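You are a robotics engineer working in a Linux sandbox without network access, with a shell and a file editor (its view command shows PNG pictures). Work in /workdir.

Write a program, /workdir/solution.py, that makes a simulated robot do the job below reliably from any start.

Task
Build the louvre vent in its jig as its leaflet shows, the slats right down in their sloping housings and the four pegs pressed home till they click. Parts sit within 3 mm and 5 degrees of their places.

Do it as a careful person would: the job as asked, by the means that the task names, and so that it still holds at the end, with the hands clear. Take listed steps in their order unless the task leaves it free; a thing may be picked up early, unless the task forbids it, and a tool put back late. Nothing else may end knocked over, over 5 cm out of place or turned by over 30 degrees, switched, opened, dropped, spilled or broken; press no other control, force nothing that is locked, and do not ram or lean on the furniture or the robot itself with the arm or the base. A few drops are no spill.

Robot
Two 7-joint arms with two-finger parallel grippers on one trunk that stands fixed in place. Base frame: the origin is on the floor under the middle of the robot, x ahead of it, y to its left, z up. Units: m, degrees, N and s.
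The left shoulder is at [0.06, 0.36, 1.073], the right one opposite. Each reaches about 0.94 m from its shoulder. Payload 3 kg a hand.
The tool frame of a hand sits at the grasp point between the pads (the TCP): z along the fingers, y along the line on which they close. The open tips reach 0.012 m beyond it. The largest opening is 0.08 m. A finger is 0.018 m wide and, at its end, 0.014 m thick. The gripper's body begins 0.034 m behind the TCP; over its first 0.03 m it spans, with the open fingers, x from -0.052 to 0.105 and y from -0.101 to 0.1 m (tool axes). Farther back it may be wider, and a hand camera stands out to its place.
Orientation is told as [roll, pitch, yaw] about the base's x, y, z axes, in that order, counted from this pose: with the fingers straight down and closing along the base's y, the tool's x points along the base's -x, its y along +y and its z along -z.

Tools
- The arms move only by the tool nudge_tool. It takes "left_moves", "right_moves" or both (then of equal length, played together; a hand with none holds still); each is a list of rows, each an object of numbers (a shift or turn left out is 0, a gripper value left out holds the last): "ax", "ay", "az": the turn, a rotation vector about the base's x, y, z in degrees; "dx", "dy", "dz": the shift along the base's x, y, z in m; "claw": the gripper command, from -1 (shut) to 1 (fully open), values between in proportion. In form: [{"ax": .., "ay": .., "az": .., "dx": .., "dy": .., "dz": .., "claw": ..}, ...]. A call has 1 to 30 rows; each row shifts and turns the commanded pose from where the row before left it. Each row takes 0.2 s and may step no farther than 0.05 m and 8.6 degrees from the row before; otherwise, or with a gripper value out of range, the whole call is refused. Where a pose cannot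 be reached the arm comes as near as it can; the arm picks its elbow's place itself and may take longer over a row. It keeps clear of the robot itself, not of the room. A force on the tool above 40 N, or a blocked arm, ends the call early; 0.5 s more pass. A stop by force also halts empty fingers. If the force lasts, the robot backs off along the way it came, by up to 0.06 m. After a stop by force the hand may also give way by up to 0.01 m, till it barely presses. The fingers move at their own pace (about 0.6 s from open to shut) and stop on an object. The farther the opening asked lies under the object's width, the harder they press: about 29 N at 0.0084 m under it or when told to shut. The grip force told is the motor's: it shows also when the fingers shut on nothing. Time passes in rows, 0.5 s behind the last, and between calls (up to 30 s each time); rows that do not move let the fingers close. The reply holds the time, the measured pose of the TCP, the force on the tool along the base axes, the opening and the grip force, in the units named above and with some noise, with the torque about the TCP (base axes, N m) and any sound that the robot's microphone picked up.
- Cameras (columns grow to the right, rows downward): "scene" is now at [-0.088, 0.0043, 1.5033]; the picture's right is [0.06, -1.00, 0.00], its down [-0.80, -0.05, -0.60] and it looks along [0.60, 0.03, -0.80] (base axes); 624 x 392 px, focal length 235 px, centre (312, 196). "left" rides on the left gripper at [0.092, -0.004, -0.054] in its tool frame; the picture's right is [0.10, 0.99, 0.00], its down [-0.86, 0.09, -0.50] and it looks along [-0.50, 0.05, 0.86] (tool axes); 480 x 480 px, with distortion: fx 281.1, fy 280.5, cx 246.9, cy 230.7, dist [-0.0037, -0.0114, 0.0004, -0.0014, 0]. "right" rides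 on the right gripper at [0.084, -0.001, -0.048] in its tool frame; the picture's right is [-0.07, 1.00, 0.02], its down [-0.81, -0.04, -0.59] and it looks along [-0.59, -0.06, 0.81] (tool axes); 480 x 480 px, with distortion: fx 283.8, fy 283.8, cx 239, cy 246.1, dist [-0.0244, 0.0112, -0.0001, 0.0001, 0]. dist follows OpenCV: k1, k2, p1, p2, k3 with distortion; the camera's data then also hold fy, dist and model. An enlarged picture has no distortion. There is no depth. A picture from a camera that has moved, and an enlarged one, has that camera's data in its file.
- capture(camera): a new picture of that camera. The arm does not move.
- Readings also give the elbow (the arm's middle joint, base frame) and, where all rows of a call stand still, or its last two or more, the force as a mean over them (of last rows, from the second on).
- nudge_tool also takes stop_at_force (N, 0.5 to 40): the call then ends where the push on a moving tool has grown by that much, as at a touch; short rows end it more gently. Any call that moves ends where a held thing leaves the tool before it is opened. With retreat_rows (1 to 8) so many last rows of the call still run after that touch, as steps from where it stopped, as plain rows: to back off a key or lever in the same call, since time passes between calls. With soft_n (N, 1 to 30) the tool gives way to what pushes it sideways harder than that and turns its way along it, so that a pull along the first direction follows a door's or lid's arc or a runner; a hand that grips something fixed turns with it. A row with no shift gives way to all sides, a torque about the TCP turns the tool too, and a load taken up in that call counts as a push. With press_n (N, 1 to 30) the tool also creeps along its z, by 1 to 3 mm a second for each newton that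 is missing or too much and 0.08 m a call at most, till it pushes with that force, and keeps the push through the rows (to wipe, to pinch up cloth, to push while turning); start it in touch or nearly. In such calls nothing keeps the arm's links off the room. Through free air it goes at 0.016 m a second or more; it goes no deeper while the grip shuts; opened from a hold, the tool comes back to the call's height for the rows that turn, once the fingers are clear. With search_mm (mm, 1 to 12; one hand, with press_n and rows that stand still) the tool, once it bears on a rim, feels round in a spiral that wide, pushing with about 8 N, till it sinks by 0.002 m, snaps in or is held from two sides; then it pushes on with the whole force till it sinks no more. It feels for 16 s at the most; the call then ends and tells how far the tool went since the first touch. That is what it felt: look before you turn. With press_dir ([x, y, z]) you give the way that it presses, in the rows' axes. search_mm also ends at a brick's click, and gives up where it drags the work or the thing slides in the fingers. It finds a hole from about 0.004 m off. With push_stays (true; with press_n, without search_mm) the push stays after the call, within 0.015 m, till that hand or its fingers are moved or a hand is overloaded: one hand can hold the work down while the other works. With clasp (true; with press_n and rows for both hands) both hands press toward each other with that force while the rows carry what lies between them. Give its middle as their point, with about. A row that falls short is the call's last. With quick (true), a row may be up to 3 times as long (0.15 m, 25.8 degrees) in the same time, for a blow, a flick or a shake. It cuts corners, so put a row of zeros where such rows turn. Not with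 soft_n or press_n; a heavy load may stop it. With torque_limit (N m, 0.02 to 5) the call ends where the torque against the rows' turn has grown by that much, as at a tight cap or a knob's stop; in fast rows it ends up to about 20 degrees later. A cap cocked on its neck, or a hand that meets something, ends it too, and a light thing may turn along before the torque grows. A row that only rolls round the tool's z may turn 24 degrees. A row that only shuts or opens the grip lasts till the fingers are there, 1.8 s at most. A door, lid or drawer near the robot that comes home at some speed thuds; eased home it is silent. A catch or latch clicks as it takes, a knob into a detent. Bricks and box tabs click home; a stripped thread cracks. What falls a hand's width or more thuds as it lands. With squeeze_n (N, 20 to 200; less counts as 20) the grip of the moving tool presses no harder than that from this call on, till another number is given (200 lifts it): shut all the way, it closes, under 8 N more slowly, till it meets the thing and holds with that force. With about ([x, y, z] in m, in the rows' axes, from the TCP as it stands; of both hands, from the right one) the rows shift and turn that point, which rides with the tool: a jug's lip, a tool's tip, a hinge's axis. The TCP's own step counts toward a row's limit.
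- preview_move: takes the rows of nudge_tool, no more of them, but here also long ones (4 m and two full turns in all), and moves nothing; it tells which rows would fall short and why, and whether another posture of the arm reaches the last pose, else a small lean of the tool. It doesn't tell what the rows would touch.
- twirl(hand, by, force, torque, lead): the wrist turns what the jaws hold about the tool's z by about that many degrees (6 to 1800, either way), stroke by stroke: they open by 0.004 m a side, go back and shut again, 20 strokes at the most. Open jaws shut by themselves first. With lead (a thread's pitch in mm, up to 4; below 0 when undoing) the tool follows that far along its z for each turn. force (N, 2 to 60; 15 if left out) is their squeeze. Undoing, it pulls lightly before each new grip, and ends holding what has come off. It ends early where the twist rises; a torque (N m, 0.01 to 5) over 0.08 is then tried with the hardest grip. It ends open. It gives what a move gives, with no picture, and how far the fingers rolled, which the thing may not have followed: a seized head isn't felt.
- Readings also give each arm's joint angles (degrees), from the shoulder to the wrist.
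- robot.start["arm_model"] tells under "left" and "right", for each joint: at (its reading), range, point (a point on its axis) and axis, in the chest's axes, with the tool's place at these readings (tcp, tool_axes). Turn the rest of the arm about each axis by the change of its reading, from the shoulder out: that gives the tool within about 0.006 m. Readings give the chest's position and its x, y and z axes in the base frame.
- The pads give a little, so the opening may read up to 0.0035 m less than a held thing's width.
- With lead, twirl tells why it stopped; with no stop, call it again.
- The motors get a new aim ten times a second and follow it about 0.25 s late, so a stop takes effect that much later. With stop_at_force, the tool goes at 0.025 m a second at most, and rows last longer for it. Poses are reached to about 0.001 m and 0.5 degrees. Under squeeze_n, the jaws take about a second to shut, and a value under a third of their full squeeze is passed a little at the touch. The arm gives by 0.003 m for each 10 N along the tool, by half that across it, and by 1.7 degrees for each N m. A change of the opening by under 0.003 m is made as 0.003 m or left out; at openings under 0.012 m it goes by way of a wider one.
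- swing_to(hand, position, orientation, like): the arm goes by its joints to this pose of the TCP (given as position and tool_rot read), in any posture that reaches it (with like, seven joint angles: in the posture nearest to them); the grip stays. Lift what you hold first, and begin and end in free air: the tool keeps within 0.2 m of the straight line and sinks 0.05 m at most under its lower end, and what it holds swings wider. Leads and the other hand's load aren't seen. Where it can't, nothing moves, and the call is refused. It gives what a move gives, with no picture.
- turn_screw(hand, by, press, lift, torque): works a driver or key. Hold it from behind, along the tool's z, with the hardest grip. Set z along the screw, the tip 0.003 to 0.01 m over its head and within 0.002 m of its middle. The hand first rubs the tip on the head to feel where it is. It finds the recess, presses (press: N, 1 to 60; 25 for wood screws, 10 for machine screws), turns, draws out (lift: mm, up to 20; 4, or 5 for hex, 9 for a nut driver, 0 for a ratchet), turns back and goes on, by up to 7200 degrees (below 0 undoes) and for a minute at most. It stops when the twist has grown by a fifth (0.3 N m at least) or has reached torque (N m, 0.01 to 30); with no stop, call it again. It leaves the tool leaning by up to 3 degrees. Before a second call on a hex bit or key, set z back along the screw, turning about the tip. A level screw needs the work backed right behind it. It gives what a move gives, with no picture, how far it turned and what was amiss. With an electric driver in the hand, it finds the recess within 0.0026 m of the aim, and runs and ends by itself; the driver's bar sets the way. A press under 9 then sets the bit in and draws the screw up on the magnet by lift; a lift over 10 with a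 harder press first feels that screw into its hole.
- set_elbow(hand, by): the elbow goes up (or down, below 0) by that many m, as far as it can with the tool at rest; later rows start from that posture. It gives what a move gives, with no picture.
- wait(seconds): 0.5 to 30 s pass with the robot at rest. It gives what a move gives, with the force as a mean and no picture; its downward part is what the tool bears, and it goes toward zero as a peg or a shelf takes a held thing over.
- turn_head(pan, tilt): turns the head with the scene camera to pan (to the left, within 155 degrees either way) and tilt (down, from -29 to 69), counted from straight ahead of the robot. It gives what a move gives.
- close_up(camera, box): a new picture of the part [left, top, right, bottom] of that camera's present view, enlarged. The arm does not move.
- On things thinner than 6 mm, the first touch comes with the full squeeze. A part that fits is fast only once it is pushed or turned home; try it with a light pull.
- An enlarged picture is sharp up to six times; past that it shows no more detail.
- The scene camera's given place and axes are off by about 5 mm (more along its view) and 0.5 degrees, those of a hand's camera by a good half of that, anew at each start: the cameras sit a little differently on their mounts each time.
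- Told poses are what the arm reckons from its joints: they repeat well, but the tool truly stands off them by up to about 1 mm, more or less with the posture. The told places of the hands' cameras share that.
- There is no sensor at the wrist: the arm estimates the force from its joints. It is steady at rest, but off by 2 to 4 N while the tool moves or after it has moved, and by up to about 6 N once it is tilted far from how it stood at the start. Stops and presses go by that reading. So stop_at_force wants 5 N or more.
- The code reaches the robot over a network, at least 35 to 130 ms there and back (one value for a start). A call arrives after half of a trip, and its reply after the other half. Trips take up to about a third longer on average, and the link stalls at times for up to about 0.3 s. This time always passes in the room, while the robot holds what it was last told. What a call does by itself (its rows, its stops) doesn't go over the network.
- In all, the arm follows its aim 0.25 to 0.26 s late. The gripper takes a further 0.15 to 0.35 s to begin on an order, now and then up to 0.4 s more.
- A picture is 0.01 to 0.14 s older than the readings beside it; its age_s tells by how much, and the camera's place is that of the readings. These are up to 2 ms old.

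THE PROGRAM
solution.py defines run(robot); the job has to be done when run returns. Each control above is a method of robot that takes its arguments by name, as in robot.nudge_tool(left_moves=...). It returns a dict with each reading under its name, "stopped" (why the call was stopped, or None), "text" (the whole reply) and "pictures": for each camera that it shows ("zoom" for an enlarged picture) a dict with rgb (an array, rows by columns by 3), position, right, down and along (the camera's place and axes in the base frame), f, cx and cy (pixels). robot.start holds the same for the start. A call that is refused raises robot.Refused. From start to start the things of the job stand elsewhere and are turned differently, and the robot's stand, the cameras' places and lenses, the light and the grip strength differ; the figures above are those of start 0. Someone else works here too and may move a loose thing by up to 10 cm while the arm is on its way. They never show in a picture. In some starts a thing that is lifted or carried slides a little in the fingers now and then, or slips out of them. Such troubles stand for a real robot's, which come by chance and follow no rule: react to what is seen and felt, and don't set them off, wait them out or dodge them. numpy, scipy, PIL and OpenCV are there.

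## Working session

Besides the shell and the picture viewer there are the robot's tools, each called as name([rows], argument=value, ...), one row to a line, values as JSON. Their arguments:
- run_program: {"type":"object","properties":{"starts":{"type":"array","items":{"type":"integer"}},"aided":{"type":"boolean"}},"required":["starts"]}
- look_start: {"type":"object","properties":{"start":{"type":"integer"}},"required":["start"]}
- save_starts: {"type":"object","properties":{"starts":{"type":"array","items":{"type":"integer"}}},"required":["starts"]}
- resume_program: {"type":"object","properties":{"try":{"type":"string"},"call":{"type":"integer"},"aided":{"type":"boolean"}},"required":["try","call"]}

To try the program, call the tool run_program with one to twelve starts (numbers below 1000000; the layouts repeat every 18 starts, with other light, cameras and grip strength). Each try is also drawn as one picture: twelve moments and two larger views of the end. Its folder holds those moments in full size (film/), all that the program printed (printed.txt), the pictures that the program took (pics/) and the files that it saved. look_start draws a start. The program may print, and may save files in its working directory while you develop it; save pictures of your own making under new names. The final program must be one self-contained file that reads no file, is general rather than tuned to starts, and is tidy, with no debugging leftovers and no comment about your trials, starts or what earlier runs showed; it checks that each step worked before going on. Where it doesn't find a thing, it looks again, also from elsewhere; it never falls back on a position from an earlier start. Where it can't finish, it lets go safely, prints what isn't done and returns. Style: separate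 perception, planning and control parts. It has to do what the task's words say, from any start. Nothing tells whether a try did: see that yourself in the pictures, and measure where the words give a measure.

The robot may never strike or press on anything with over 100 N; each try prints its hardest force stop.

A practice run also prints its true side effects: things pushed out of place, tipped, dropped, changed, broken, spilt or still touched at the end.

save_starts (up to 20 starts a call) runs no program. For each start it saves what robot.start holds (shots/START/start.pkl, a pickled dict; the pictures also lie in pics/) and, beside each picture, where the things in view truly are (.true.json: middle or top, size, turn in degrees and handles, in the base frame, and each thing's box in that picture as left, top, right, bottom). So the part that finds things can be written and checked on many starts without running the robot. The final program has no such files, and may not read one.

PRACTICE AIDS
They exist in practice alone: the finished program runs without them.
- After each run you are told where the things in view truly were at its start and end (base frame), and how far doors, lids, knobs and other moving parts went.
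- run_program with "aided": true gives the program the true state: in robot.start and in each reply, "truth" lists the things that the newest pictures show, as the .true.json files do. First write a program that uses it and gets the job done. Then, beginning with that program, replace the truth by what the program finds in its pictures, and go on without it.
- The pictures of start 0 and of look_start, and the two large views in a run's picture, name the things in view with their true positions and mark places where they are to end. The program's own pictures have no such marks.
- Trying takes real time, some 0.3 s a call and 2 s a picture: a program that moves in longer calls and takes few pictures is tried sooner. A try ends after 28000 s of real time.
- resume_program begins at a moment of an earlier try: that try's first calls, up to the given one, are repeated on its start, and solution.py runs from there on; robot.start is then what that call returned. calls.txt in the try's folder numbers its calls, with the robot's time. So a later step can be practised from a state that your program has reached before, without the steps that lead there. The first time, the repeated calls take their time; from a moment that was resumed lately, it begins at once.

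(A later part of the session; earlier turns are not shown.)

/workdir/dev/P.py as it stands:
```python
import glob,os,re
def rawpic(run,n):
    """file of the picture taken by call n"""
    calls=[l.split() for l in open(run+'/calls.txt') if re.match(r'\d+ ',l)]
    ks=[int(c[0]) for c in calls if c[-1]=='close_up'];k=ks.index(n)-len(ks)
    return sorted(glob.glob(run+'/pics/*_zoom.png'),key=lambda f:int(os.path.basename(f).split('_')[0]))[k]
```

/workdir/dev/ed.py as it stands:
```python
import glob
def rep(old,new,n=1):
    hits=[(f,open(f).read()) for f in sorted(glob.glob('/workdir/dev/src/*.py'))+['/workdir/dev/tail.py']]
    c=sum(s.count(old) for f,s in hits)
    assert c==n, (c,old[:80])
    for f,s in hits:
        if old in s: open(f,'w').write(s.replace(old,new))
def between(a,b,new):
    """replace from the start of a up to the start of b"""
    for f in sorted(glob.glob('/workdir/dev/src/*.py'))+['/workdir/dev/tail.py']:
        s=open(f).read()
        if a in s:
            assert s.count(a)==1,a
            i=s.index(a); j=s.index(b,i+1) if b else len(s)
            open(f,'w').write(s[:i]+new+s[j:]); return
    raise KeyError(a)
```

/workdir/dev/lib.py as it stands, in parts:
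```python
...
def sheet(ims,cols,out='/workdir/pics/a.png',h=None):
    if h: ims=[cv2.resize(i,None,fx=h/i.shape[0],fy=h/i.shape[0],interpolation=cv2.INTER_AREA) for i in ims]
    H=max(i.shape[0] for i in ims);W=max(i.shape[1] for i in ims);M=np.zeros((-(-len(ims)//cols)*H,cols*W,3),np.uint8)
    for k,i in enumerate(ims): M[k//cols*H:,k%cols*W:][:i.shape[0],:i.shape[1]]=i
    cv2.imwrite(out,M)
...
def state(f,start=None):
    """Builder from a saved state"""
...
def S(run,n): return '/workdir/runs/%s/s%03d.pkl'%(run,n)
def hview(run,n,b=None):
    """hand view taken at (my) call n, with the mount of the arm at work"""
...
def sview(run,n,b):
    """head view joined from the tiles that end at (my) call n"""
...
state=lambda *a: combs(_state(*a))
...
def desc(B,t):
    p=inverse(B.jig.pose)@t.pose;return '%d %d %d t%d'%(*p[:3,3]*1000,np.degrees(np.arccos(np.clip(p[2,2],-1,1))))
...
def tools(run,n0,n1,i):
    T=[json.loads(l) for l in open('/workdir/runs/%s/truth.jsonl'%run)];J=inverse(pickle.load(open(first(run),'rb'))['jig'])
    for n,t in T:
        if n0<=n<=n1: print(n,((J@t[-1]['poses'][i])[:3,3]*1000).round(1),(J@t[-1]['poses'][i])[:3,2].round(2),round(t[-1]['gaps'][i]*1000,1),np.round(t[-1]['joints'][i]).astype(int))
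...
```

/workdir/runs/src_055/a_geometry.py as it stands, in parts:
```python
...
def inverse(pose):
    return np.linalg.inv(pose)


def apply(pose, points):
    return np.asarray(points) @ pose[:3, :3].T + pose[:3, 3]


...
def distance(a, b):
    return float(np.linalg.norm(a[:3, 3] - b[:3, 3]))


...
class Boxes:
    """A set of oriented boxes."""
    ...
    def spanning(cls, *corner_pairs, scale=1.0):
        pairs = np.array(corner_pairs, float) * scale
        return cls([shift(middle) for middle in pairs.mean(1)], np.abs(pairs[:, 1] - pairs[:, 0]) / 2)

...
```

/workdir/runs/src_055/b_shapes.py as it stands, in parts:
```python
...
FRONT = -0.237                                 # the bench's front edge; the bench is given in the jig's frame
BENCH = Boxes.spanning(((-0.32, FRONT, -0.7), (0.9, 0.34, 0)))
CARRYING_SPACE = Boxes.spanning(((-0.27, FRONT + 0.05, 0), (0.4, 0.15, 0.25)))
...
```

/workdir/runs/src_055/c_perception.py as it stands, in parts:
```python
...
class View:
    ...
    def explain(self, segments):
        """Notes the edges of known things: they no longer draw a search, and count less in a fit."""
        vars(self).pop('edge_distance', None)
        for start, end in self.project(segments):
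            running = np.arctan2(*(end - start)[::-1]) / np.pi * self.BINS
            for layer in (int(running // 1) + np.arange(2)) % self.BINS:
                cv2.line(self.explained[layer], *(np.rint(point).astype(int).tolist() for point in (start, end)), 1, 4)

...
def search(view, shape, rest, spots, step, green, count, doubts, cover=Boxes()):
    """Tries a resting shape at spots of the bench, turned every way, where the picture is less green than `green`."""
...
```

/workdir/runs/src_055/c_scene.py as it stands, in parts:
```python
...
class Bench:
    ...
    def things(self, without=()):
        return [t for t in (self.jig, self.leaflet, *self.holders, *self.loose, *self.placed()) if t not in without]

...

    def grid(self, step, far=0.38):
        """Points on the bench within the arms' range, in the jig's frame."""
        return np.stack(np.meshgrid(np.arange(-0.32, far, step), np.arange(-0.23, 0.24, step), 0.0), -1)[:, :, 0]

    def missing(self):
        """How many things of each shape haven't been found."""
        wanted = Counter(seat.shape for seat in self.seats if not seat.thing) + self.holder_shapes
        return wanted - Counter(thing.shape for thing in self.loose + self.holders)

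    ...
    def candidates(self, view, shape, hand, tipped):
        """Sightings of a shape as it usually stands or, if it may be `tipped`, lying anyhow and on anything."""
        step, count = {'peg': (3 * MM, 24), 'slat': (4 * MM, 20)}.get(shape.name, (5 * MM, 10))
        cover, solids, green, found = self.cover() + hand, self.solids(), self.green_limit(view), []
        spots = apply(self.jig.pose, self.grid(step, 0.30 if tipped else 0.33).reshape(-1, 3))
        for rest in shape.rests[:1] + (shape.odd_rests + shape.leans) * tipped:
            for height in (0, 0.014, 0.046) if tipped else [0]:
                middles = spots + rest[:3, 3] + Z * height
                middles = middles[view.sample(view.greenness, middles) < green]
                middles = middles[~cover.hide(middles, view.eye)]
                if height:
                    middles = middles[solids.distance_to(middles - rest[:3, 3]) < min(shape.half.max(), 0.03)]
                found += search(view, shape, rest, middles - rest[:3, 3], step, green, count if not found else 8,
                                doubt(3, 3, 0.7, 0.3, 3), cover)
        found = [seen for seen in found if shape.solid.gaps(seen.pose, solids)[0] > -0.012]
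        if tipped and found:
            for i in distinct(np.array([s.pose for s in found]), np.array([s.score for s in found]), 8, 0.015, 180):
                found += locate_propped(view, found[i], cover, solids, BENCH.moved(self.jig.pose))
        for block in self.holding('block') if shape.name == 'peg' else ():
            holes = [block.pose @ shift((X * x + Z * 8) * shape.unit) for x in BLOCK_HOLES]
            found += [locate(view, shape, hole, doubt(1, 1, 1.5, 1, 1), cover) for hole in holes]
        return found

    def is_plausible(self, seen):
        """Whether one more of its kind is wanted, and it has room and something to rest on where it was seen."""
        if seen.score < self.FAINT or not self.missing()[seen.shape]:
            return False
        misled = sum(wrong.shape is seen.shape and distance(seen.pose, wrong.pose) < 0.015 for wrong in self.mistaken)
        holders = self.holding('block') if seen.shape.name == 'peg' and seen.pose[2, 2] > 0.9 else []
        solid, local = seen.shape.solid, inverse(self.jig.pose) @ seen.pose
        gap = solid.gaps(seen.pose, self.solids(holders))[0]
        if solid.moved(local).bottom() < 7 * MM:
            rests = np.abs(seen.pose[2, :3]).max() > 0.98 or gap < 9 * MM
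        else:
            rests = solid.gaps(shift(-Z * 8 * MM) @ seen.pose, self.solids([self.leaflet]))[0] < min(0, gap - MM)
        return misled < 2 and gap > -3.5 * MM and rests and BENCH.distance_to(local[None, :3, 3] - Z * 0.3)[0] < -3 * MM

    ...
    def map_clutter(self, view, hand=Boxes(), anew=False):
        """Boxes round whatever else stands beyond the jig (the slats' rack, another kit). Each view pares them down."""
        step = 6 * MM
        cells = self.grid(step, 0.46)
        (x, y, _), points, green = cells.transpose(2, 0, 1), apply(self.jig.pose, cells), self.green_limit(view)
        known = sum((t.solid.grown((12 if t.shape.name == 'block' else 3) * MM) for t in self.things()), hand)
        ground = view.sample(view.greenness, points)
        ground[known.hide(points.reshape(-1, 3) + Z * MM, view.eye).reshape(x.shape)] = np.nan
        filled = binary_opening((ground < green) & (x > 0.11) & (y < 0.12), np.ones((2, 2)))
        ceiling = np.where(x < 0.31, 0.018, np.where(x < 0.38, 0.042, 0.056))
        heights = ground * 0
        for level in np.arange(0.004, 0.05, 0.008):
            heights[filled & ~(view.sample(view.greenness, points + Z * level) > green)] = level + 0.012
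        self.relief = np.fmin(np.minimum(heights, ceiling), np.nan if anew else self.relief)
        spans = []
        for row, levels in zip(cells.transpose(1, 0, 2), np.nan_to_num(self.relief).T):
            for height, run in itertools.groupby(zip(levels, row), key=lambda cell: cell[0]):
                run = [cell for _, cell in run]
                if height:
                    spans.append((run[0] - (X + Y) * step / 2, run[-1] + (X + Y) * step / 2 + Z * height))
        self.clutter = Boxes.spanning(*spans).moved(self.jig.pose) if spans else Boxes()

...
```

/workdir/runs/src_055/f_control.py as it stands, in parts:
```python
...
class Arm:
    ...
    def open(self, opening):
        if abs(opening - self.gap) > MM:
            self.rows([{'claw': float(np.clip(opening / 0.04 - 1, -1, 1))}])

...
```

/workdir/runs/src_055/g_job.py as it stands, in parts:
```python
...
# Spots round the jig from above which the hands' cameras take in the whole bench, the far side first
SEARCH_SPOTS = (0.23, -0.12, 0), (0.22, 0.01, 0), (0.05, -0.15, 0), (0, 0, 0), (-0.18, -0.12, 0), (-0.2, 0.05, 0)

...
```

run_program(starts=[111,113,114,116,117,118,122,123,124,125,127,138], aided=true)

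```text
start 111: the program ran to its end; ended at 1046 s after 636 calls; force stops 0; side effects: none; picture: runs/055_start111/film.png
truly, at the start (base frame, m): left stile middle [0.485, 0.095, 0.733], turned -71.0 degrees; lapped rail middle [0.45, 0.202, 0.733], turned -102.0 degrees; right stile middle [0.311, 0.325, 0.733], turned 10.0 degrees; lapped rail middle [0.65, 0.154, 0.734], turned -122.0 degrees; cedar slat middle [0.812, 0.319, 0.737], turned 11.0 degrees; cedar slat middle [0.803, 0.377, 0.737], turned 13.0 degrees; cedar slat middle [0.795, 0.403, 0.737], turned 11.0 degrees; cedar slat middle [0.79, 0.428, 0.737], turned 12.0 degrees; oak peg middle [0.776, 0.194, 0.719], turned -71.0 degrees; oak peg middle [0.723, 0.285, 0.719], turned 5.0 degrees; oak peg middle [0.881, 0.186, 0.719], turned -99.0 degrees; oak peg middle [0.887, 0.307, 0.719], turned 153.0 degrees; louvre vent leaflet middle [0.551, 0.525, 0.836], turned 11.0 degrees; manifold leaflet middle [0.512, 0.74, 0.836], turned -168.0 degrees
truly, at the end (base frame, m): left stile middle [0.526, 0.297, 0.745], turned 12.0 degrees; lapped rail middle [0.613, 0.223, 0.745], turned -169.0 degrees; right stile middle [0.662, 0.325, 0.745], turned 12.0 degrees; lapped rail middle [0.576, 0.398, 0.745], turned -169.0 degrees; cedar slat middle [0.584, 0.359, 0.748], turned 11.0 degrees; cedar slat middle [0.591, 0.327, 0.748], turned 11.0 degrees; cedar slat middle [0.597, 0.294, 0.748], turned 11.0 degrees; cedar slat middle [0.604, 0.262, 0.748], turned 11.0 degrees; oak peg middle [0.644, 0.412, 0.754], turned -28.0 degrees; oak peg middle [0.681, 0.237, 0.754], turned 113.0 degrees; oak peg middle [0.545, 0.21, 0.754], turned -99.0 degrees
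Setback: the fingers did not get the rail.
The louvre vent is built.

start 113: the program ran to its end; ended at 1089 s after 636 calls; force stops 0; side effects: none; picture: runs/055_start113/film.png
truly, at the start (base frame, m): left stile middle [0.393, 0.102, 0.746], turned 9.0 degrees; lapped rail middle [0.504, -0.048, 0.746], turned 21.0 degrees; right stile middle [0.323, 0.043, 0.746], turned -165.0 degrees; lapped rail middle [0.669, -0.044, 0.747], turned -52.0 degrees; cedar slat middle [0.778, 0.117, 0.75], turned 7.0 degrees; cedar slat middle [0.773, 0.161, 0.75], turned 7.0 degrees; cedar slat middle [0.767, 0.204, 0.75], turned 7.0 degrees; cedar slat middle [0.761, 0.247, 0.75], turned 7.0 degrees; oak peg middle [0.756, -0.029, 0.732], turned 160.0 degrees; oak peg middle [0.835, -0.009, 0.732], turned 166.0 degrees; oak peg middle [0.849, 0.029, 0.732], turned 4.0 degrees; oak peg middle [0.882, 0.14, 0.732], turned -98.0 degrees; louvre vent leaflet middle [0.541, 0.344, 0.861], turned 8.0 degrees; manifold leaflet middle [0.503, 0.562, 0.861], turned -173.0 degrees
truly, at the end (base frame, m): left stile middle [0.492, 0.115, 0.759], turned 8.0 degrees; lapped rail middle [0.549, 0.214, 0.759], turned 8.0 degrees; right stile middle [0.63, 0.134, 0.759], turned 8.0 degrees; lapped rail middle [0.573, 0.036, 0.759], turned 8.0 degrees; cedar slat middle [0.554, 0.174, 0.761], turned 8.0 degrees; cedar slat middle [0.559, 0.141, 0.761], turned 8.0 degrees; cedar slat middle [0.564, 0.108, 0.761], turned -172.0 degrees; cedar slat middle [0.568, 0.075, 0.761], turned 8.0 degrees; oak peg middle [0.618, 0.223, 0.768], turned -70.0 degrees; oak peg middle [0.504, 0.026, 0.768], turned -38.0 degrees; oak peg middle [0.642, 0.045,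 0.768], turned -54.0 degrees; louvre vent leaflet middle [0.541, 0.344, 0.861], turned 8.0 degrees
The louvre vent is built.

start 114: the program ran to its end; ended at 973 s after 612 calls; force stops 1, the hardest at 40 N; side effects: none; picture: runs/055_start114/film.png
truly, at the start (base frame, m): left stile middle [0.413, 0.106, 0.736], turned -26.0 degrees; lapped rail middle [0.4, -0.08, 0.736], turned 11.0 degrees; right stile middle [0.308, 0.181, 0.736], turned 0.0 degrees; lapped rail middle [0.622, -0.091, 0.736], turned 4.0 degrees; cedar slat middle [0.793, 0.052, 0.739], turned -4.0 degrees; cedar slat middle [0.801, 0.112, 0.739], turned -6.0 degrees; cedar slat middle [0.799, 0.139, 0.739], turned -4.0 degrees; cedar slat middle [0.801, 0.183, 0.739], turned -4.0 degrees; oak peg middle [0.741, 0.021, 0.721], turned 163.0 degrees; oak peg middle [0.786, -0.064, 0.721], turned 79.0 degrees; oak peg middle [0.819, -0.107, 0.721], turned 32.0 degrees; oak peg middle [0.856, -0.056, 0.721], turned -148.0 degrees; louvre vent leaflet middle [0.595, 0.32, 0.849], turned -4.0 degrees; manifold leaflet middle [0.61, 0.542, 0.849], turned 176.0 degrees; brass bathroom bolt middle [0.922, -0.05, 0.738], turned -4.0 degrees
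truly, at the end (base frame, m): left stile middle [0.511, 0.107, 0.748], turned -4.0 degrees; lapped rail middle [0.576, 0.012, 0.748], turned -4.0 degrees; right stile middle [0.651, 0.098, 0.748], turned -4.0 degrees; lapped rail middle [0.587, 0.193, 0.748], turned -4.0 degrees; cedar slat middle [0.585, 0.152, 0.75], turned -4.0 degrees; cedar slat middle [0.582, 0.119, 0.75], turned -4.0 degrees; cedar slat middle [0.58, 0.085, 0.75], turned -4.0 degrees; cedar slat middle [0.577, 0.052, 0.751], turned 176.0 degrees; oak peg middle [0.645, 0.007, 0.757], turned -52.0 degrees; oak peg middle [0.657, 0.188, 0.757], turned -62.0 degrees; oak peg middle [0.505, 0.016, 0.757], turned -80.0 degrees
Setback: the hand did not come away from the slat 4.
The louvre vent is built.

start 116: the program ran to its end; ended at 2105 s after 905 calls; force stops 0; side effects: none; picture: runs/055_start116/film.png
truly, at the start (base frame, m): left stile middle [0.521, -0.013, 0.741], turned -47.0 degrees; lapped rail middle [0.476, -0.107, 0.741], turned 44.0 degrees; right stile middle [0.535, 0.135, 0.741], turned 146.0 degrees; lapped rail middle [0.588, -0.214, 0.741], turned -46.0 degrees; cedar slat middle [0.779, -0.284, 0.744], turned -48.0 degrees; cedar slat middle [0.812, -0.248, 0.744], turned -57.0 degrees; cedar slat middle [0.84, -0.229, 0.744], turned -48.0 degrees; cedar slat middle [0.87, -0.202, 0.744], turned -48.0 degrees; oak peg middle [0.614, -0.377, 0.727], turned -111.0 degrees; oak peg middle [0.868, -0.402, 0.727], turned -100.0 degrees; oak peg middle [0.714, -0.462, 0.727], turned -177.0 degrees; oak peg middle [0.761, -0.417, 0.727], turned -117.0 degrees; louvre vent leaflet middle [0.838, 0.028, 0.854], turned -48.0 degrees
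truly, at the end (base frame, m): left stile middle [0.614, -0.054, 0.752], turned -48.0 degrees; lapped rail middle [0.721, -0.046, 0.752], turned 132.0 degrees; right stile middle [0.702, -0.152, 0.752], turned -48.0 degrees; lapped rail middle [0.595, -0.16, 0.752], turned -48.0 degrees; cedar slat middle [0.693, -0.072, 0.755], turned -48.0 degrees; cedar slat middle [0.67, -0.093, 0.755], turned -48.0 degrees; cedar slat middle [0.646, -0.114, 0.755], turned 132.0 degrees; cedar slat middle [0.622, -0.134, 0.755], turned 132.0 degrees; oak peg middle [0.765, -0.095, 0.761], turned -100.0 degrees; oak peg middle [0.868, -0.402, 0.727], turned -100.0 degrees; oak peg middle [0.639, -0.208, 0.761], turned -37.0 degrees; oak peg middle [0.677, 0.002, 0.761], turned 150.0 degrees
Setback: the slat can't be made out in the fingers.
Setback: there is no way to bring a part to the front left peg.
Setback: there is no way to bring a part to the front left peg.
Setback: there is no way to bring a part to the front left peg.
Setback: there is no way to bring a part to the front left peg.
Setback: there is no way to bring a part to the front left peg.
Setback: there is no way to bring a part to the front left peg.
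Stopped: the front left peg could not be fitted.
Not done: front left peg.

start 117: the program ran to its end; ended at 918 s after 590 calls; force stops 0; side effects: none; picture: runs/055_start117/film.png
truly, at the start (base frame, m): left stile middle [0.427, 0.223, 0.74], turned 11.0 degrees; lapped rail middle [0.389, 0.083, 0.74], turned -17.0 degrees; right stile middle [0.272, 0.269, 0.74], turned -161.0 degrees; lapped rail middle [0.584, 0.073, 0.74], turned -18.0 degrees; cedar slat middle [0.773, 0.228, 0.744], turned 2.0 degrees; cedar slat middle [0.772, 0.274, 0.744], turned 2.0 degrees; cedar slat middle [0.77, 0.32, 0.744], turned 2.0 degrees; cedar slat middle [0.769, 0.366, 0.744], turned 2.0 degrees; oak peg middle [0.687, 0.118, 0.725], turned -143.0 degrees; oak peg middle [0.733, 0.063, 0.725], turned -84.0 degrees; oak peg middle [0.835, 0.094, 0.725], turned -73.0 degrees; oak peg middle [0.808, 0.192, 0.725], turned -70.0 degrees; louvre vent leaflet middle [0.55, 0.479, 0.851], turned 2.0 degrees
truly, at the end (base frame, m): left stile middle [0.483, 0.259, 0.753], turned 2.0 degrees; lapped rail middle [0.554, 0.355, 0.753], turned 2.0 degrees; right stile middle [0.63, 0.263, 0.753], turned 2.0 degrees; lapped rail middle [0.559, 0.166, 0.753], turned 2.0 degrees; cedar slat middle [0.555, 0.313, 0.756], turned 2.0 degrees; cedar slat middle [0.555, 0.278, 0.756], turned 2.0 degrees; cedar slat middle [0.557, 0.243, 0.756], turned 2.0 degrees; cedar slat middle [0.559, 0.208, 0.756], turned 2.0 degrees; oak peg middle [0.48, 0.353, 0.762], turned -15.0 degrees; oak peg middle [0.627, 0.357, 0.762], turned -70.0 degrees; oak peg middle [0.486, 0.164, 0.762], turned -77.0 degrees; oak peg middle [0.633, 0.168, 0.762], turned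 27.0 degrees
The louvre vent is built.

start 118: the program ran to its end; ended at 982 s after 641 calls; force stops 0; side effects: none; picture: runs/055_start118/film.png
truly, at the start (base frame, m): left stile middle [0.461, 0.021, 0.746], turned -44.0 degrees; lapped rail middle [0.42, -0.187, 0.746], turned 176.0 degrees; right stile middle [0.367, 0.013, 0.746], turned 146.0 degrees; lapped rail middle [0.688, -0.153, 0.746], turned -128.0 degrees; cedar slat middle [0.749, -0.25, 0.75], turned -37.0 degrees; cedar slat middle [0.772, -0.215, 0.75], turned -36.0 degrees; cedar slat middle [0.8, -0.182, 0.75], turned -37.0 degrees; cedar slat middle [0.825, -0.148, 0.75], turned -37.0 degrees; oak peg middle [0.55, -0.272, 0.732], turned 97.0 degrees; oak peg middle [0.6, -0.334, 0.732], turned -142.0 degrees; oak peg middle [0.693, -0.405, 0.732], turned -167.0 degrees; oak peg middle [0.766, -0.302, 0.732], turned -150.0 degrees; louvre vent leaflet middle [0.727, 0.081, 0.85], turned -37.0 degrees
truly, at the end (base frame, m): left stile middle [0.542, -0.054, 0.758], turned -37.0 degrees; lapped rail middle [0.648, -0.024, 0.758], turned 143.0 degrees; right stile middle [0.651, -0.135, 0.758], turned -37.0 degrees; lapped rail middle [0.544, -0.164, 0.758], turned -36.0 degrees; cedar slat middle [0.625, -0.056, 0.761], turned -37.0 degrees; cedar slat middle [0.606, -0.082, 0.761], turned -37.0 degrees; cedar slat middle [0.587, -0.108, 0.761], turned 143.0 degrees; cedar slat middle [0.568, -0.134, 0.761], turned -37.0 degrees; oak peg middle [0.703, -0.065, 0.767], turned -55.0 degrees; oak peg middle [0.599, -0.205, 0.767], turned -48.0 degrees; oak peg middle [0.594, 0.016, 0.767], turned -173.0 degrees; oak peg middle [0.49, -0.124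, 0.767], turned 116.0 degrees
Setback: the slat did not come to rest on the stiles.
Setback: the fingers met something on their way to the rail.
The louvre vent is built.

start 122: the program ran to its end; ended at 978 s after 610 calls; force stops 0; side effects: none; picture: runs/055_start122/film.png
truly, at the start (base frame, m): left stile middle [0.318, 0.177, 0.731], turned 12.0 degrees; lapped rail middle [0.476, -0.06, 0.731], turned -23.0 degrees; right stile middle [0.467, 0.102, 0.731], turned 172.0 degrees; lapped rail middle [0.702, -0.007, 0.731], turned -95.0 degrees; cedar slat middle [0.801, 0.084, 0.734], turned -6.0 degrees; cedar slat middle [0.803, 0.127, 0.734], turned -4.0 degrees; cedar slat middle [0.81, 0.152, 0.734], turned -3.0 degrees; cedar slat middle [0.807, 0.196, 0.734], turned -3.0 degrees; oak peg middle [0.622, -0.044, 0.716], turned -11.0 degrees; oak peg middle [0.792, -0.043, 0.716], turned 167.0 degrees; oak peg middle [0.747, -0.064, 0.716], turned 167.0 degrees; oak peg middle [0.855, -0.038, 0.716], turned -161.0 degrees; louvre vent leaflet middle [0.623, 0.327, 0.838], turned -4.0 degrees; manifold leaflet middle [0.617, 0.554, 0.838], turned 177.0 degrees
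truly, at the end (base frame, m): left stile middle [0.524, 0.117, 0.743], turned -3.0 degrees; lapped rail middle [0.598, 0.202, 0.743], turned -3.0 degrees; right stile middle [0.663, 0.109, 0.743], turned -3.0 degrees; lapped rail middle [0.589, 0.024, 0.743], turned -3.0 degrees; cedar slat middle [0.595, 0.162, 0.745], turned -3.0 degrees; cedar slat middle [0.592, 0.096, 0.745], turned -3.0 degrees; cedar slat middle [0.594, 0.129, 0.745], turned -3.0 degrees; cedar slat middle [0.591, 0.063, 0.745], turned -3.0 degrees; oak peg middle [0.658, 0.02, 0.752], turned -71.0 degrees; oak peg middle [0.529, 0.206, 0.752], turned -143.0 degrees; oak peg middle [0.667, 0.199, 0.752], turned -81.0 degrees; oak peg middle [0.519, 0.027, 0.752], turned -140.0 degrees
The louvre vent is built.

start 123: the program ran to its end; ended at 1019 s after 620 calls; force stops 0; side effects: none; picture: runs/055_start123/film.png
truly, at the start (base frame, m): left stile middle [0.388, -0.006, 0.738], turned -178.0 degrees; lapped rail middle [0.434, -0.057, 0.738], turned 87.0 degrees; right stile middle [0.275, 0.057, 0.738], turned 8.0 degrees; lapped rail middle [0.56, -0.088, 0.738], turned 21.0 degrees; cedar slat middle [0.772, 0.087, 0.741], turned 6.0 degrees; cedar slat middle [0.767, 0.131, 0.741], turned 6.0 degrees; cedar slat middle [0.763, 0.175, 0.741], turned 6.0 degrees; cedar slat middle [0.759, 0.22, 0.741], turned 6.0 degrees; oak peg middle [0.594, -0.026, 0.723], turned 175.0 degrees; oak peg middle [0.676, -0.021, 0.723], turned -97.0 degrees; oak peg middle [0.763, -0.051, 0.723], turned -149.0 degrees; oak peg middle [0.849, -0.059, 0.723], turned 28.0 degrees; louvre vent leaflet middle [0.537, 0.319, 0.852], turned 6.0 degrees; brass bathroom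 bolt middle [0.915, 0.008, 0.739], turned 6.0 degrees; manifold leaflet middle [0.523, 0.549, 0.852], turned -176.0 degrees
truly, at the end (base frame, m): left stile middle [0.483, 0.096, 0.75], turned 6.0 degrees; lapped rail middle [0.564, 0.012, 0.75], turned 5.0 degrees; right stile middle [0.625, 0.11, 0.75], turned 6.0 degrees; lapped rail middle [0.545, 0.195, 0.75], turned 6.0 degrees; cedar slat middle [0.549, 0.154, 0.753], turned 6.0 degrees; cedar slat middle [0.555, 0.086, 0.753], turned 6.0 degrees; cedar slat middle [0.552, 0.12, 0.753], turned 6.0 degrees; cedar slat middle [0.559, 0.052, 0.753], turned -174.0 degrees; oak peg middle [0.493, 0.005, 0.76], turned -39.0 degrees; oak peg middle [0.473, 0.188, 0.76], turned -54.0 degrees; oak peg middle [0.616, 0.202, 0.76], turned 5.0 degrees; oak peg middle [0.635, 0.018, 0.76], turned -53.0 degrees
The louvre vent is built.

start 124: the program ran to its end; ended at 954 s after 587 calls; force stops 0; side effects: none; picture: runs/055_start124/film.png
truly, at the start (base frame, m): left stile middle [0.445, 0.162, 0.748], turned -170.0 degrees; lapped rail middle [0.37, -0.001, 0.748], turned 19.0 degrees; right stile middle [0.336, 0.152, 0.748], turned 171.0 degrees; lapped rail middle [0.617, 0.036, 0.748], turned 3.0 degrees; cedar slat middle [0.78, 0.216, 0.751], turned 9.0 degrees; cedar slat middle [0.773, 0.261, 0.751], turned 9.0 degrees; cedar slat middle [0.766, 0.306, 0.751], turned 9.0 degrees; cedar slat middle [0.759, 0.35, 0.751], turned 9.0 degrees; oak peg middle [0.78, 0.118, 0.733], turned 92.0 degrees; oak peg middle [0.701, 0.182, 0.733], turned -17.0 degrees; oak peg middle [0.811, 0.153, 0.755], turned 9.0 degrees; oak peg middle [0.763, 0.049, 0.733], turned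 -96.0 degrees; louvre vent leaflet middle [0.528, 0.437, 0.859], turned 9.0 degrees; manifold leaflet middle [0.491, 0.658, 0.859], turned -172.0 degrees
truly, at the end (base frame, m): left stile middle [0.489, 0.21, 0.76], turned 9.0 degrees; lapped rail middle [0.547, 0.314, 0.76], turned 9.0 degrees; right stile middle [0.634, 0.232, 0.76], turned 9.0 degrees; lapped rail middle [0.576, 0.128, 0.76], turned 9.0 degrees; cedar slat middle [0.559, 0.238, 0.763], turned 9.0 degrees; cedar slat middle [0.553, 0.272, 0.763], turned 9.0 degrees; cedar slat middle [0.564, 0.204, 0.763], turned 9.0 degrees; cedar slat middle [0.57, 0.169, 0.763], turned 9.0 degrees; oak peg middle [0.504, 0.117, 0.77], turned -10.0 degrees; oak peg middle [0.648, 0.139, 0.77], turned -99.0 degrees; oak peg middle [0.62, 0.325, 0.77], turned 43.0 degrees; oak peg middle [0.475, 0.303, 0.77], turned -100.0 degrees
The louvre vent is built.

start 125: the program ran to its end; ended at 985 s after 630 calls; force stops 0; side effects: none; picture: runs/055_start125/film.png
truly, at the start (base frame, m): left stile middle [0.434, 0.165, 0.75], turned -26.0 degrees; lapped rail middle [0.493, -0.004, 0.75], turned 180.0 degrees; right stile middle [0.331, 0.156, 0.75], turned -7.0 degrees; lapped rail middle [0.472, 0.123, 0.75], turned 65.0 degrees; cedar slat middle [0.802, 0.065, 0.753], turned -10.0 degrees; cedar slat middle [0.811, 0.124, 0.753], turned -9.0 degrees; cedar slat middle [0.817, 0.149, 0.753], turned -10.0 degrees; cedar slat middle [0.824, 0.191, 0.753], turned -10.0 degrees; oak peg middle [0.713, -0.055, 0.736], turned -66.0 degrees; oak peg middle [0.796, 0.039, 0.736], turned -102.0 degrees; oak peg middle [0.74, -0.021, 0.736], turned -69.0 degrees; oak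 peg middle [0.823, -0.103, 0.736], turned -128.0 degrees; louvre vent leaflet middle [0.634, 0.352, 0.865], turned -10.0 degrees; brass bathroom bolt middle [0.899, -0.057, 0.753], turned -24.0 degrees; manifold leaflet middle [0.669, 0.573, 0.865], turned 170.0 degrees; silver tubular latch middle [1.006, -0.071, 0.752], turned -10.0 degrees
truly, at the end (base frame, m): left stile middle [0.529, 0.149, 0.762], turned -10.0 degrees; lapped rail middle [0.612, 0.223, 0.762], turned 170.0 degrees; right stile middle [0.663, 0.125, 0.762], turned -10.0 degrees; lapped rail middle [0.581, 0.05, 0.762], turned -10.0 degrees; cedar slat middle [0.605, 0.185, 0.764], turned -10.0 degrees; cedar slat middle [0.599, 0.153, 0.764], turned -10.0 degrees; cedar slat middle [0.593, 0.121, 0.764], turned 170.0 degrees; cedar slat middle [0.588, 0.088, 0.764], turned 170.0 degrees; oak peg middle [0.679, 0.212, 0.77], turned -111.0 degrees; oak peg middle [0.513, 0.062, 0.77], turned -81.0 degrees; oak peg middle [0.648, 0.039, 0.77], turned -82.0 degrees; louvre vent leaflet middle [0.634, 0.352, 0.865], turned -10.0 degrees
Setback: the slat can't be made out in the fingers.
Setback: the rail did not come up freely.
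The louvre vent is built.

start 127: the program ran to its end; ended at 1181 s after 686 calls; force stops 0; side effects: none; picture: runs/055_start127/film.png
truly, at the start (base frame, m): left stile middle [0.62, -0.002, 0.736], turned -99.0 degrees; lapped rail middle [0.444, -0.05, 0.736], turned -18.0 degrees; right stile middle [0.298, 0.12, 0.736], turned 7.0 degrees; lapped rail middle [0.364, 0.121, 0.736], turned -84.0 degrees; cedar slat middle [0.787, 0.155, 0.74], turned 9.0 degrees; cedar slat middle [0.781, 0.199, 0.74], turned 9.0 degrees; cedar slat middle [0.774, 0.243, 0.74], turned 9.0 degrees; cedar slat middle [0.767, 0.287, 0.74], turned 9.0 degrees; oak peg middle [0.703, 0.034, 0.722], turned -23.0 degrees; oak peg middle [0.711, 0.104, 0.722], turned -70.0 degrees; oak peg middle [0.847, 0.063, 0.722], turned 31.0 degrees; oak peg middle [0.873, 0.132, 0.722], turned 125.0 degrees; louvre vent leaflet middle [0.536, 0.376, 0.85], turned 9.0 degrees; manifold leaflet middle [0.503, 0.596, 0.85], turned -171.0 degrees; brass bathroom bolt middle [0.935, 0.084, 0.739], turned 9.0 degrees
truly, at the end (base frame, m): left stile middle [0.498, 0.149, 0.749], turned 9.0 degrees; lapped rail middle [0.555, 0.25, 0.749], turned 9.0 degrees; right stile middle [0.64, 0.17, 0.749], turned 9.0 degrees; lapped rail middle [0.583, 0.068, 0.749], turned 9.0 degrees; cedar slat middle [0.562, 0.21, 0.752], turned 9.0 degrees; cedar slat middle [0.567, 0.176, 0.752], turned 9.0 degrees; cedar slat middle [0.572, 0.142, 0.752], turned 9.0 degrees; cedar slat middle [0.577, 0.108, 0.752], turned 9.0 degrees; oak peg middle [0.484, 0.24, 0.758], turned -136.0 degrees; oak peg middle [0.626, 0.261, 0.758], turned -32.0 degrees; oak peg middle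 [0.654, 0.079, 0.758], turned 50.0 degrees; oak peg middle [0.513, 0.058, 0.758], turned -62.0 degrees; louvre vent leaflet middle [0.536, 0.376, 0.85], turned 9.0 degrees
The louvre vent is built.

start 138: the program ran to its end; ended at 1081 s after 624 calls; force stops 0; side effects: none; picture: runs/055_start138/film.png
truly, at the start (base frame, m): left stile middle [0.494, 0.265, 0.739], turned -176.0 degrees; lapped rail middle [0.363, 0.169, 0.739], turned -79.0 degrees; right stile middle [0.417, 0.238, 0.739], turned 16.0 degrees; lapped rail middle [0.6, 0.1, 0.739], turned 22.0 degrees; cedar slat middle [0.825, 0.225, 0.738], turned 0.0 degrees; cedar slat middle [0.821, 0.291, 0.743], turned 4.0 degrees; cedar slat middle [0.825, 0.336, 0.743], turned 3.0 degrees; cedar slat middle [0.823, 0.38, 0.743], turned 3.0 degrees; oak peg middle [0.882, 0.087, 0.724], turned -34.0 degrees; oak peg middle [0.736, 0.098, 0.724], turned 150.0 degrees; oak peg middle [0.862, 0.15, 0.724], turned -81.0 degrees; oak peg middle [0.896, 0.183, 0.746], turned 3.0 degrees; louvre vent leaflet middle [0.613, 0.493, 0.854], turned 4.0 degrees; manifold leaflet middle [0.589, 0.713, 0.854], turned -177.0 degrees
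truly, at the end (base frame, m): left stile middle [0.542, 0.268, 0.752], turned 3.0 degrees; lapped rail middle [0.619, 0.18, 0.752], turned 3.0 degrees; right stile middle [0.685, 0.276, 0.752], turned 3.0 degrees; lapped rail middle [0.609, 0.364, 0.752], turned 3.0 degrees; cedar slat middle [0.615, 0.255, 0.754], turned 3.0 degrees; cedar slat middle [0.613, 0.289, 0.754], turned 3.0 degrees; cedar slat middle [0.611, 0.323, 0.754], turned 3.0 degrees; cedar slat middle [0.617, 0.221, 0.754], turned 3.0 degrees; oak peg middle [0.547, 0.176, 0.761], turned -37.0 degrees; oak peg middle [0.537, 0.36, 0.761], turned -105.0 degrees; oak peg middle [0.68, 0.368, 0.761], turned -76.0 degrees; oak peg middle [0.69, 0.184, 0.761], turned 124.0 degrees
Setback: the slat did not come up freely.
Setback: the slat did not come up freely.
Setback: the rail did not come up freely.
The louvre vent is built.
```

```bash
cd /workdir; W=150 dev/L 116 "PLAN.*(rail|peg)|SETBACK|missing \{'" | uniq -f2 | head -36; dev/R <<'E'
r='055_start116'
fs=sorted(glob.glob('/workdir/runs/%s/s*.pkl'%r),key=lambda f:int(f.split('/s')[-1][:-4]))
for f in fs[:1]+fs[-14::3]:
    b=state(f); print(f[-8:],[desc(b.bench,t) for t in b.bench.loose if t.shape.name=='peg'])
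E
cat runs/055_*/log.txt | grep -c POST; grep -h HARD runs/055_*/log.txt | cut -c1-120
```

```text
/workdir/runs/055_start116
#49 take_in 29s missing {'peg': 1 'rack': 1}
#147 PLAN 7s right rail [0.03 -0.13] -> [0.04 -0.19] cost 0.44 grip [0 0 21] w20 s0 tilts [0 0] rise 0
#178 SETBACK the slat can't be made out in the fingers
#194 take_in 36s missing {'peg': 1 'rack': 1}
#349 take_in 8s missing {'peg': 1}
#352 take_in 19s missing {'peg': 1}
#355 take_in 11s missing {'peg': 1}
#358 take_in 22s missing {'peg': 1}
#361 take_in 14s missing {'peg': 1}
#364 take_in 41s missing {'peg': 1}
#367 take_in 11s missing {'peg': 1}
#371 take_in 16s missing {'peg': 1}
#371 PLAN 2s left rail [-0.12 -0.14] -> back rail cost 1.96 grip [0 0 21] w20 s0 tilts [0 2] rise 15
#406 PLAN 5s left rail [0.04 -0.19] -> front rail cost 1.42 grip [1 0 23] w20 s0 tilts [12 12] rise 15
#446 take_in 4s missing {'peg': 1}
#449 take_in 17s missing {'peg': 1}
#452 take_in 14s missing {'peg': 1}
#455 take_in 20s missing {'peg': 1}
#458 take_in 32s missing {'peg': 1}
#461 take_in 3s missing {'peg': 1}
#465 take_in 14s missing {'peg': 1}
#465 PLAN 6s right peg [0.17 -0.22] -> back right peg cost 3.59 grip [-9 0 19] w13 s0 tilts [30 55] rise 17
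#504 PLAN 4s right peg [0.3 -0.13] -> [0.22 -0.17] cost 4.3 grip [-7 0 -3] w7 s0 tilts [0 1] rise 0
#525 take_in 4s missing {'peg': 1}
#528 take_in 5s missing {'peg': 1}
#531 take_in 7s missing {'peg': 1}
#534 take_in 6s missing {'peg': 1}
#537 take_in 16s missing {'peg': 1}
#540 take_in 2s missing {'peg': 1}
#544 take_in 12s missing {'peg': 1}
#544 PLAN 3s right peg [0.22 -0.17] -> back left peg cost 3.11 grip [-8 0 18] w13 s0 tilts [15 70] rise 17
#586 PLAN 2s right peg [0.3 -0.2] -> [0.16 -0.17] cost 3.63 grip [-8 0 -10] w7 s14 tilts [2 2] rise 0
#607 take_in 5s missing {'peg': 1}
#610 take_in 4s missing {'peg': 1}
#613 take_in 7s missing {'peg': 1}
s049.pkl ['300 -134 5 t84', '172 -216 5 t84', '302 -199 5 t84']
s586.pkl ['304 -199 5 t83']
s684.pkl []
s752.pkl []
s816.pkl []
s884.pkl []
0
   #147 HARD stopped in row 2 (left hand): the force on the tool passed its limit at 40 N (the readings are from after t
```

```bash
cd /workdir/dev; python3 - <<'E'
from ed import *
rep('''        spots = apply(self.jig.pose, self.grid(step, 0.30 if tipped else 0.33).reshape(-1, 3))
        for rest in shape.rests[:1] + (shape.odd_rests + shape.leans) * tipped:
            for height in (0, 0.014, 0.046) if tipped else [0]:
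                middles = spots + rest[:3, 3] + Z * height
''','''        for rest in shape.rests[:1] + (shape.odd_rests + shape.leans) * tipped:
            for height in (0, 0.014, 0.046) if tipped else [0]:
                rolled_off = shape.name == 'peg' and rest is shape.rests[0] and not height
                spots = self.grid(step, NEXT_KIT + 0.11 * rolled_off).reshape(-1, 3)
                middles = apply(self.jig.pose, spots) + rest[:3, 3] + Z * height
''')
rep('''BENCH = Boxes.spanning(((-0.32, FRONT''','''NEXT_KIT = 0.31                                # from here on, another job's things may stand on it
BENCH = Boxes.spanning(((-0.32, FRONT''')
rep("def grid(self, step, far=0.38):","def grid(self, step, far=0.38):")
E
cd ..; cat > /tmp/fp.py <<'E'
import os
os.environ['OMP_NUM_THREADS']='1';os.environ['OPENBLAS_NUM_THREADS']='1'
exec(open('/workdir/dev/lib.py').read())
import re
def one(r):
    log=open('/workdir/runs/%s/log.txt'%r).read()
    part=log[log.index('slat 1 felt'):];ns=[int(x) for x in re.findall(r'#(\d+) take_in',part)][:2];sn=int(re.search(r'#(\d+) PLAN',part).group(1));out=[r]
    for head,n in zip((1,0),ns):
        b=state(S(r,sn));B=b.bench;v=sview(r,n,b) if head else hview(r,n,b);h=getattr(v,'hand',Boxes());H=inverse(B.jig.pose)
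        B.loose=[t for t in B.loose if (H@t.pose)[0,3]<.31]
        for t in B.things(): B.explain(v,t,h)
        f=sorted(B.candidates(v,B.seats[-1].shape,h,False),key=lambda s:-s.score)
        f=[s for s in f if (H@s.pose)[0,3]>.31]
        out.append(str([desc(B,s)+' %.2f'%s.score for s in f[:1]+[s for s in f if distance(s.pose,f[0].pose)>.02][:1]]))
    return ' '.join(out)
from multiprocessing import Pool
with Pool(2) as p:
    for r in p.imap(one,[os.path.basename(d) for d in sorted(glob.glob('/workdir/runs/055_*'))]): print(r,flush=True)
E
python3 /tmp/fp.py
```

```text
055_start111 ['383 -138 5 t84 0.65', '382 -113 6 t84 0.61'] ['366 -164 6 t84 0.59', '408 -4 5 t84 0.55']
055_start113 ['318 -26 5 t84 0.84', '400 -152 5 t84 0.66'] ['317 -27 5 t84 0.89', '360 -155 5 t84 0.59']
055_start114 ['384 -141 5 t84 0.58', '406 -160 5 t84 0.51'] ['412 74 6 t84 0.78', '378 -138 6 t84 0.62']
055_start116 ['361 -44 5 t84 0.84', '396 -157 5 t84 0.61'] ['362 -44 5 t84 0.85', '351 -159 5 t84 0.55']
055_start117 ['353 -158 6 t84 0.63', '387 6 6 t84 0.60'] ['384 -117 6 t84 0.61', '415 0 6 t84 0.57']
055_start118 ['361 -136 5 t84 0.61', '363 -161 5 t84 0.59'] ['350 -158 5 t84 0.53', '328 -128 5 t84 0.46']
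055_start122 ['382 -139 5 t84 0.65', '381 -115 5 t84 0.60'] ['390 -95 5 t84 0.60', '366 -128 6 t84 0.57']
055_start123 ['382 -141 6 t84 0.68', '394 -1 6 t84 0.61'] ['347 -167 6 t84 0.47', '351 -101 5 t84 0.45']
055_start124 ['392 73 6 t84 0.64', '382 -119 6 t84 0.62'] ['378 -131 5 t84 0.61', '411 72 6 t84 0.59']
055_start125 ['325 -131 5 t84 0.61', '366 -143 5 t84 0.60'] ['343 -170 6 t84 0.57', '404 91 5 t84 0.52']
055_start127 ['385 -143 6 t84 0.58', '386 -114 5 t84 0.54'] ['346 -111 5 t84 0.51', '346 -142 6 t84 0.49']
055_start138 ['385 -122 6 t84 0.61', '393 111 6 t84 0.55'] ['411 -1 6 t84 0.73', '388 -138 6 t84 0.68']
```

```bash
cd /workdir/dev; python3 - <<'E'
from ed import *
rep("NEXT_KIT + 0.11 * rolled_off","NEXT_KIT + 0.09 * rolled_off")
rep('''        if seen.score < self.FAINT or not self.missing()[seen.shape]:
            return False
''','''        solid, local = seen.shape.solid, inverse(self.jig.pose) @ seen.pose
        if seen.score < (self.FAINT if local[0, 3] < NEXT_KIT else 0.77) or not self.missing()[seen.shape]:
            return False
''')
rep('''        solid, local = seen.shape.solid, inverse(self.jig.pose) @ seen.pose
        gap = solid''','''        gap = solid''')
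rep("np.where(x < 0.31, 0.018,","np.where(x < NEXT_KIT, 0.018,")
rep("SEARCH_SPOTS = (0.23, -0.12, 0), (0.22, 0.01, 0), (0.05, -0.15, 0), (0, 0, 0), (-0.18, -0.12, 0), (-0.2, 0.05, 0)",
"SEARCH_SPOTS = ((0.23, -0.12, 0), (0.22, 0.01, 0), (0.05, -0.15, 0), (0, 0, 0), (-0.18, -0.12, 0), (-0.2, 0.05, 0),\n                (0.33, -0.06, 0))")
E
cd ..; for s in 116 125 118 138 111; do echo "== $s"; grep -B3 "SETBACK" runs/055_start$s/log.txt | grep -v "no way\|take_in\|^--" | sed -e 's/\.0\b//g; s/, / /g' | cut -c1-150; done
```

```text
== 116
   #162 nudge_tool row 7 (right hand): F changed by as much as was asked; the  []
#164 PLAN 3s right slat [0.21 0.02] -> slat 3 cost 2.02 grip [10 0 16] w7 s0 tilts [12 41] rise 22
 #174 take 0.64 [-0.4 0.8 -0.1 -0 0.2 -0.1] gap 6.8
#178 SETBACK the slat can't be made out in the fingers
== 125
 #164 take 0.48 [-2.1 0.3 7.4 -0.7 5.9 -0.2] gap 7
 #168 sight [44 68 76] [72] slid [2.3 0.3 3.5 0 -0 0.4] drift [0.3 0.1 -0.3] at [-2.7 0.3 47.8 -0.1 -0 -0.1] F [-1 1 1]
 #172 level slid [0 -0.3 -0.5 -0 -0.1 -0.4] gap 7
#175 SETBACK the slat can't be made out in the fingers
#363 PLAN 5s left rail [-0.12 -0.03] -> front rail cost 1.39 grip [-10 0 22] w21 s0 tilts [0 1] rise 16
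   #372 nudge_tool row 4 (left hand): the held thing left the tool; the comman []
 #372 take 0.88 [-0.3 0.3 1 0 -0.2 -0.1] gap 0
#372 SETBACK the rail did not come up freely
== 118
 #166 level slid [-0.3 -0.1 1.1 0 0.1 -0.1] gap 6.9
 #169 sight [80 75] [85] drift [0.4 0.8 0.2] at [-0.7 -0.5 24.4 -0.1 0 0.1] F [-1 -1 0]
 #173 sight [66 76] [83] slid [1 -0.3 0.2 -0 -6.4 -0.1] drift [0.3 0.2 0.3] at [-1.6 -0.2 7.1 0.2 6.7 -0] F [-1 -1 0]
#177 SETBACK the slat did not come to rest on the stiles
#383 PLAN 12s right rail [0.11 0.01] -> front rail cost 7.93 grip [32 0 23] w21 s6 tilts [1 0] rise 13
   #390 nudge_tool row 4 (right hand): F changed by as much as was asked; the  []
 #390 take 0.92 [0 -1.1 0.3 0.1 0.3 0.1] gap 27.4
#390 SETBACK the fingers met something on their way to the rail
== 138
#196 PLAN 3s left slat [0.2 -0.06] -> slat 2 cost 2.03 grip [-35 0 18] w8 s0 tilts [12 42] rise 13
   #205 nudge_tool row 5 (left hand): the held thing left the tool; the comman []
 #205 take 0.93 [6.2 1.3 -5.1 -0.1 -0.2 -0] gap 0
#205 SETBACK the slat did not come up freely
#273 PLAN 1s left slat [-0.16 -0.11] -> slat 1 cost 2.33 grip [35 0 22] w8 s0 tilts [12 41] rise 24
   #283 nudge_tool row 3 (left hand): the held thing left the tool; the comman []
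 #283 take 0.93 [1.1 1.8 -0.4 -0 0.1 -0.5] gap 0
#283 SETBACK the slat did not come up freely
#407 PLAN 9s left rail [-0.26 -0.09] -> front rail cost 1.46 grip [-12 0 24] w22 s0 tilts [12 12] rise 13
   #416 nudge_tool row 4 (left hand): the held thing left the tool; the comman []
 #416 take 0.95 [0.1 0.5 0 -0 -0 0.2] gap 0
#416 SETBACK the rail did not come up freely
== 111
#295 PLAN 2s left rail [-0.14 -0.19] -> back rail cost 2.9 grip [-0 0 22] w22 s0 tilts [0 4] rise 17
 #304 take 0.94 [0.4 -0.4 0.2 -0 -0.3 0] gap 35.8
#304 SETBACK the fingers did not get the rail
```

```bash
cd /workdir; dev/T 055_start111 rail 295 312; dev/R <<'E'
tools('055_start111',301,305,0)
sheet([V('055_start116',168),V('055_start116',178),V('055_start125',158),V('055_start125',168),V('055_start125',175),V('055_start118',173)],3)
E
dev/T 055_start116 slat 164 185;dev/T 055_start125 slat 150 185; dev/T 055_start118 slat 166 182; dev/T 055_start118 "rail" 1 392
```

```text
#301 rail -45 -220 20 y-180 t0
301 [-139.2 -190.    64.4] [ 0.01 -0.   -1.  ] 36.2 [  22   27    8  134  -11   19 -129]
302 [-138.7 -190.1   42.9] [-0.    0.01 -1.  ] 36.2 [  24   30    6  133  -10   18 -130]
303 [-138.7 -190.    42.8] [-0.    0.01 -1.  ] 0.0 [  24   30    6  133  -10   18 -130]
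304 [-138.7 -190.    42.9] [-0.    0.01 -1.  ] 35.8 [  24   30    6  133  -10   18 -130]
305 [-138.7 -190.1  115.4] [-0.    0.01 -1.  ] 35.8 [  21   19    9  135   -7   26 -132]
#173 slat 211 16 22 y-9 t0; #174 slat 208 16 86 y-8 t17; #175 slat 103 -6 132 y-2 t22; #176 slat -2 -24 80 y9 t43; #177 slat -2 -24 80 y9 t42; #179 slat -1 -40 98 y9 t42; #180 slat -2 -39 107 y9 t42; #181 slat 109 -46 99 y1 t18; #182 slat 218 -49 92 y0 t14; #183 slat 218 -49 83 y0 t14; #184 slat 218 -49 82 y0 t14
#163 slat 213 25 22 y1 t2; #164 slat 213 23 93 y0 t2; #165 slat 103 0 94 y3 t22; #166 slat -3 -20 78 y7 t41; #167 slat -3 -21 78 y7 t41; #169 slat -7 -14 73 y7 t41; #170 slat -6 -16 70 y8 t41; #171 slat -5 -7 60 y7 t42; #172 slat -7 -11 64 y8 t42; #173 slat -7 -9 65 y6 t41; #174 slat -6 -9 65 y6 t41; #176 slat -7 -34 94 y6 t41; #177 slat -204 -93 81 y45 t6 & slat 0 48 33 y0 t40; #180 slat -201 -89 77 y46 t1; #181 slat -201 -90 24 y45 t1; #182 slat -200 -89 17 y45 t0
#166 slat 1 -19 71 y0 t40; #167 slat 1 -13 71 y0 t40; #170 slat 2 -13 73 y-1 t40; #171 slat 0 48 34 y0 t40 & slat 1 -3 58 y0 t40; #174 slat 1 -20 79 y0 t40; #175 slat 0 -20 80 y4 t40; #176 slat 0 -23 77 y4 t40; #177 slat 1 -6 60 y3 t41; #178 slat 0 47 33 y0 t40 & slat 1 -41 100 y3 t41; #179 slat -236 -7 77 y31 t30; #180 slat -95 -72 117 y35 t7; #181 slat -200 -109 89 y45 t6; #182 slat -200 -109 89 y44 t6
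#1 rail -87 -179 19 y212 t0 & rail 108 7 19 y-91 t0; #357 rail -88 -179 90 y212 t0; #358 rail 0 87 82 y180 t4; #361 rail 0 89 64 y179 t4; #362 rail 1 88 56 y180 t4; #363 rail 0 89 56 y180 t4; #365 rail 0 89 53 y180 t4; #366 rail 1 88 48 y180 t3; #369 rail 0 87 48 y179 t4; #370 rail 0 86 31 y179 t0; #378 rail 0 87 31 y179 t0; #389 rail 128 45 19 y-90 t0
```

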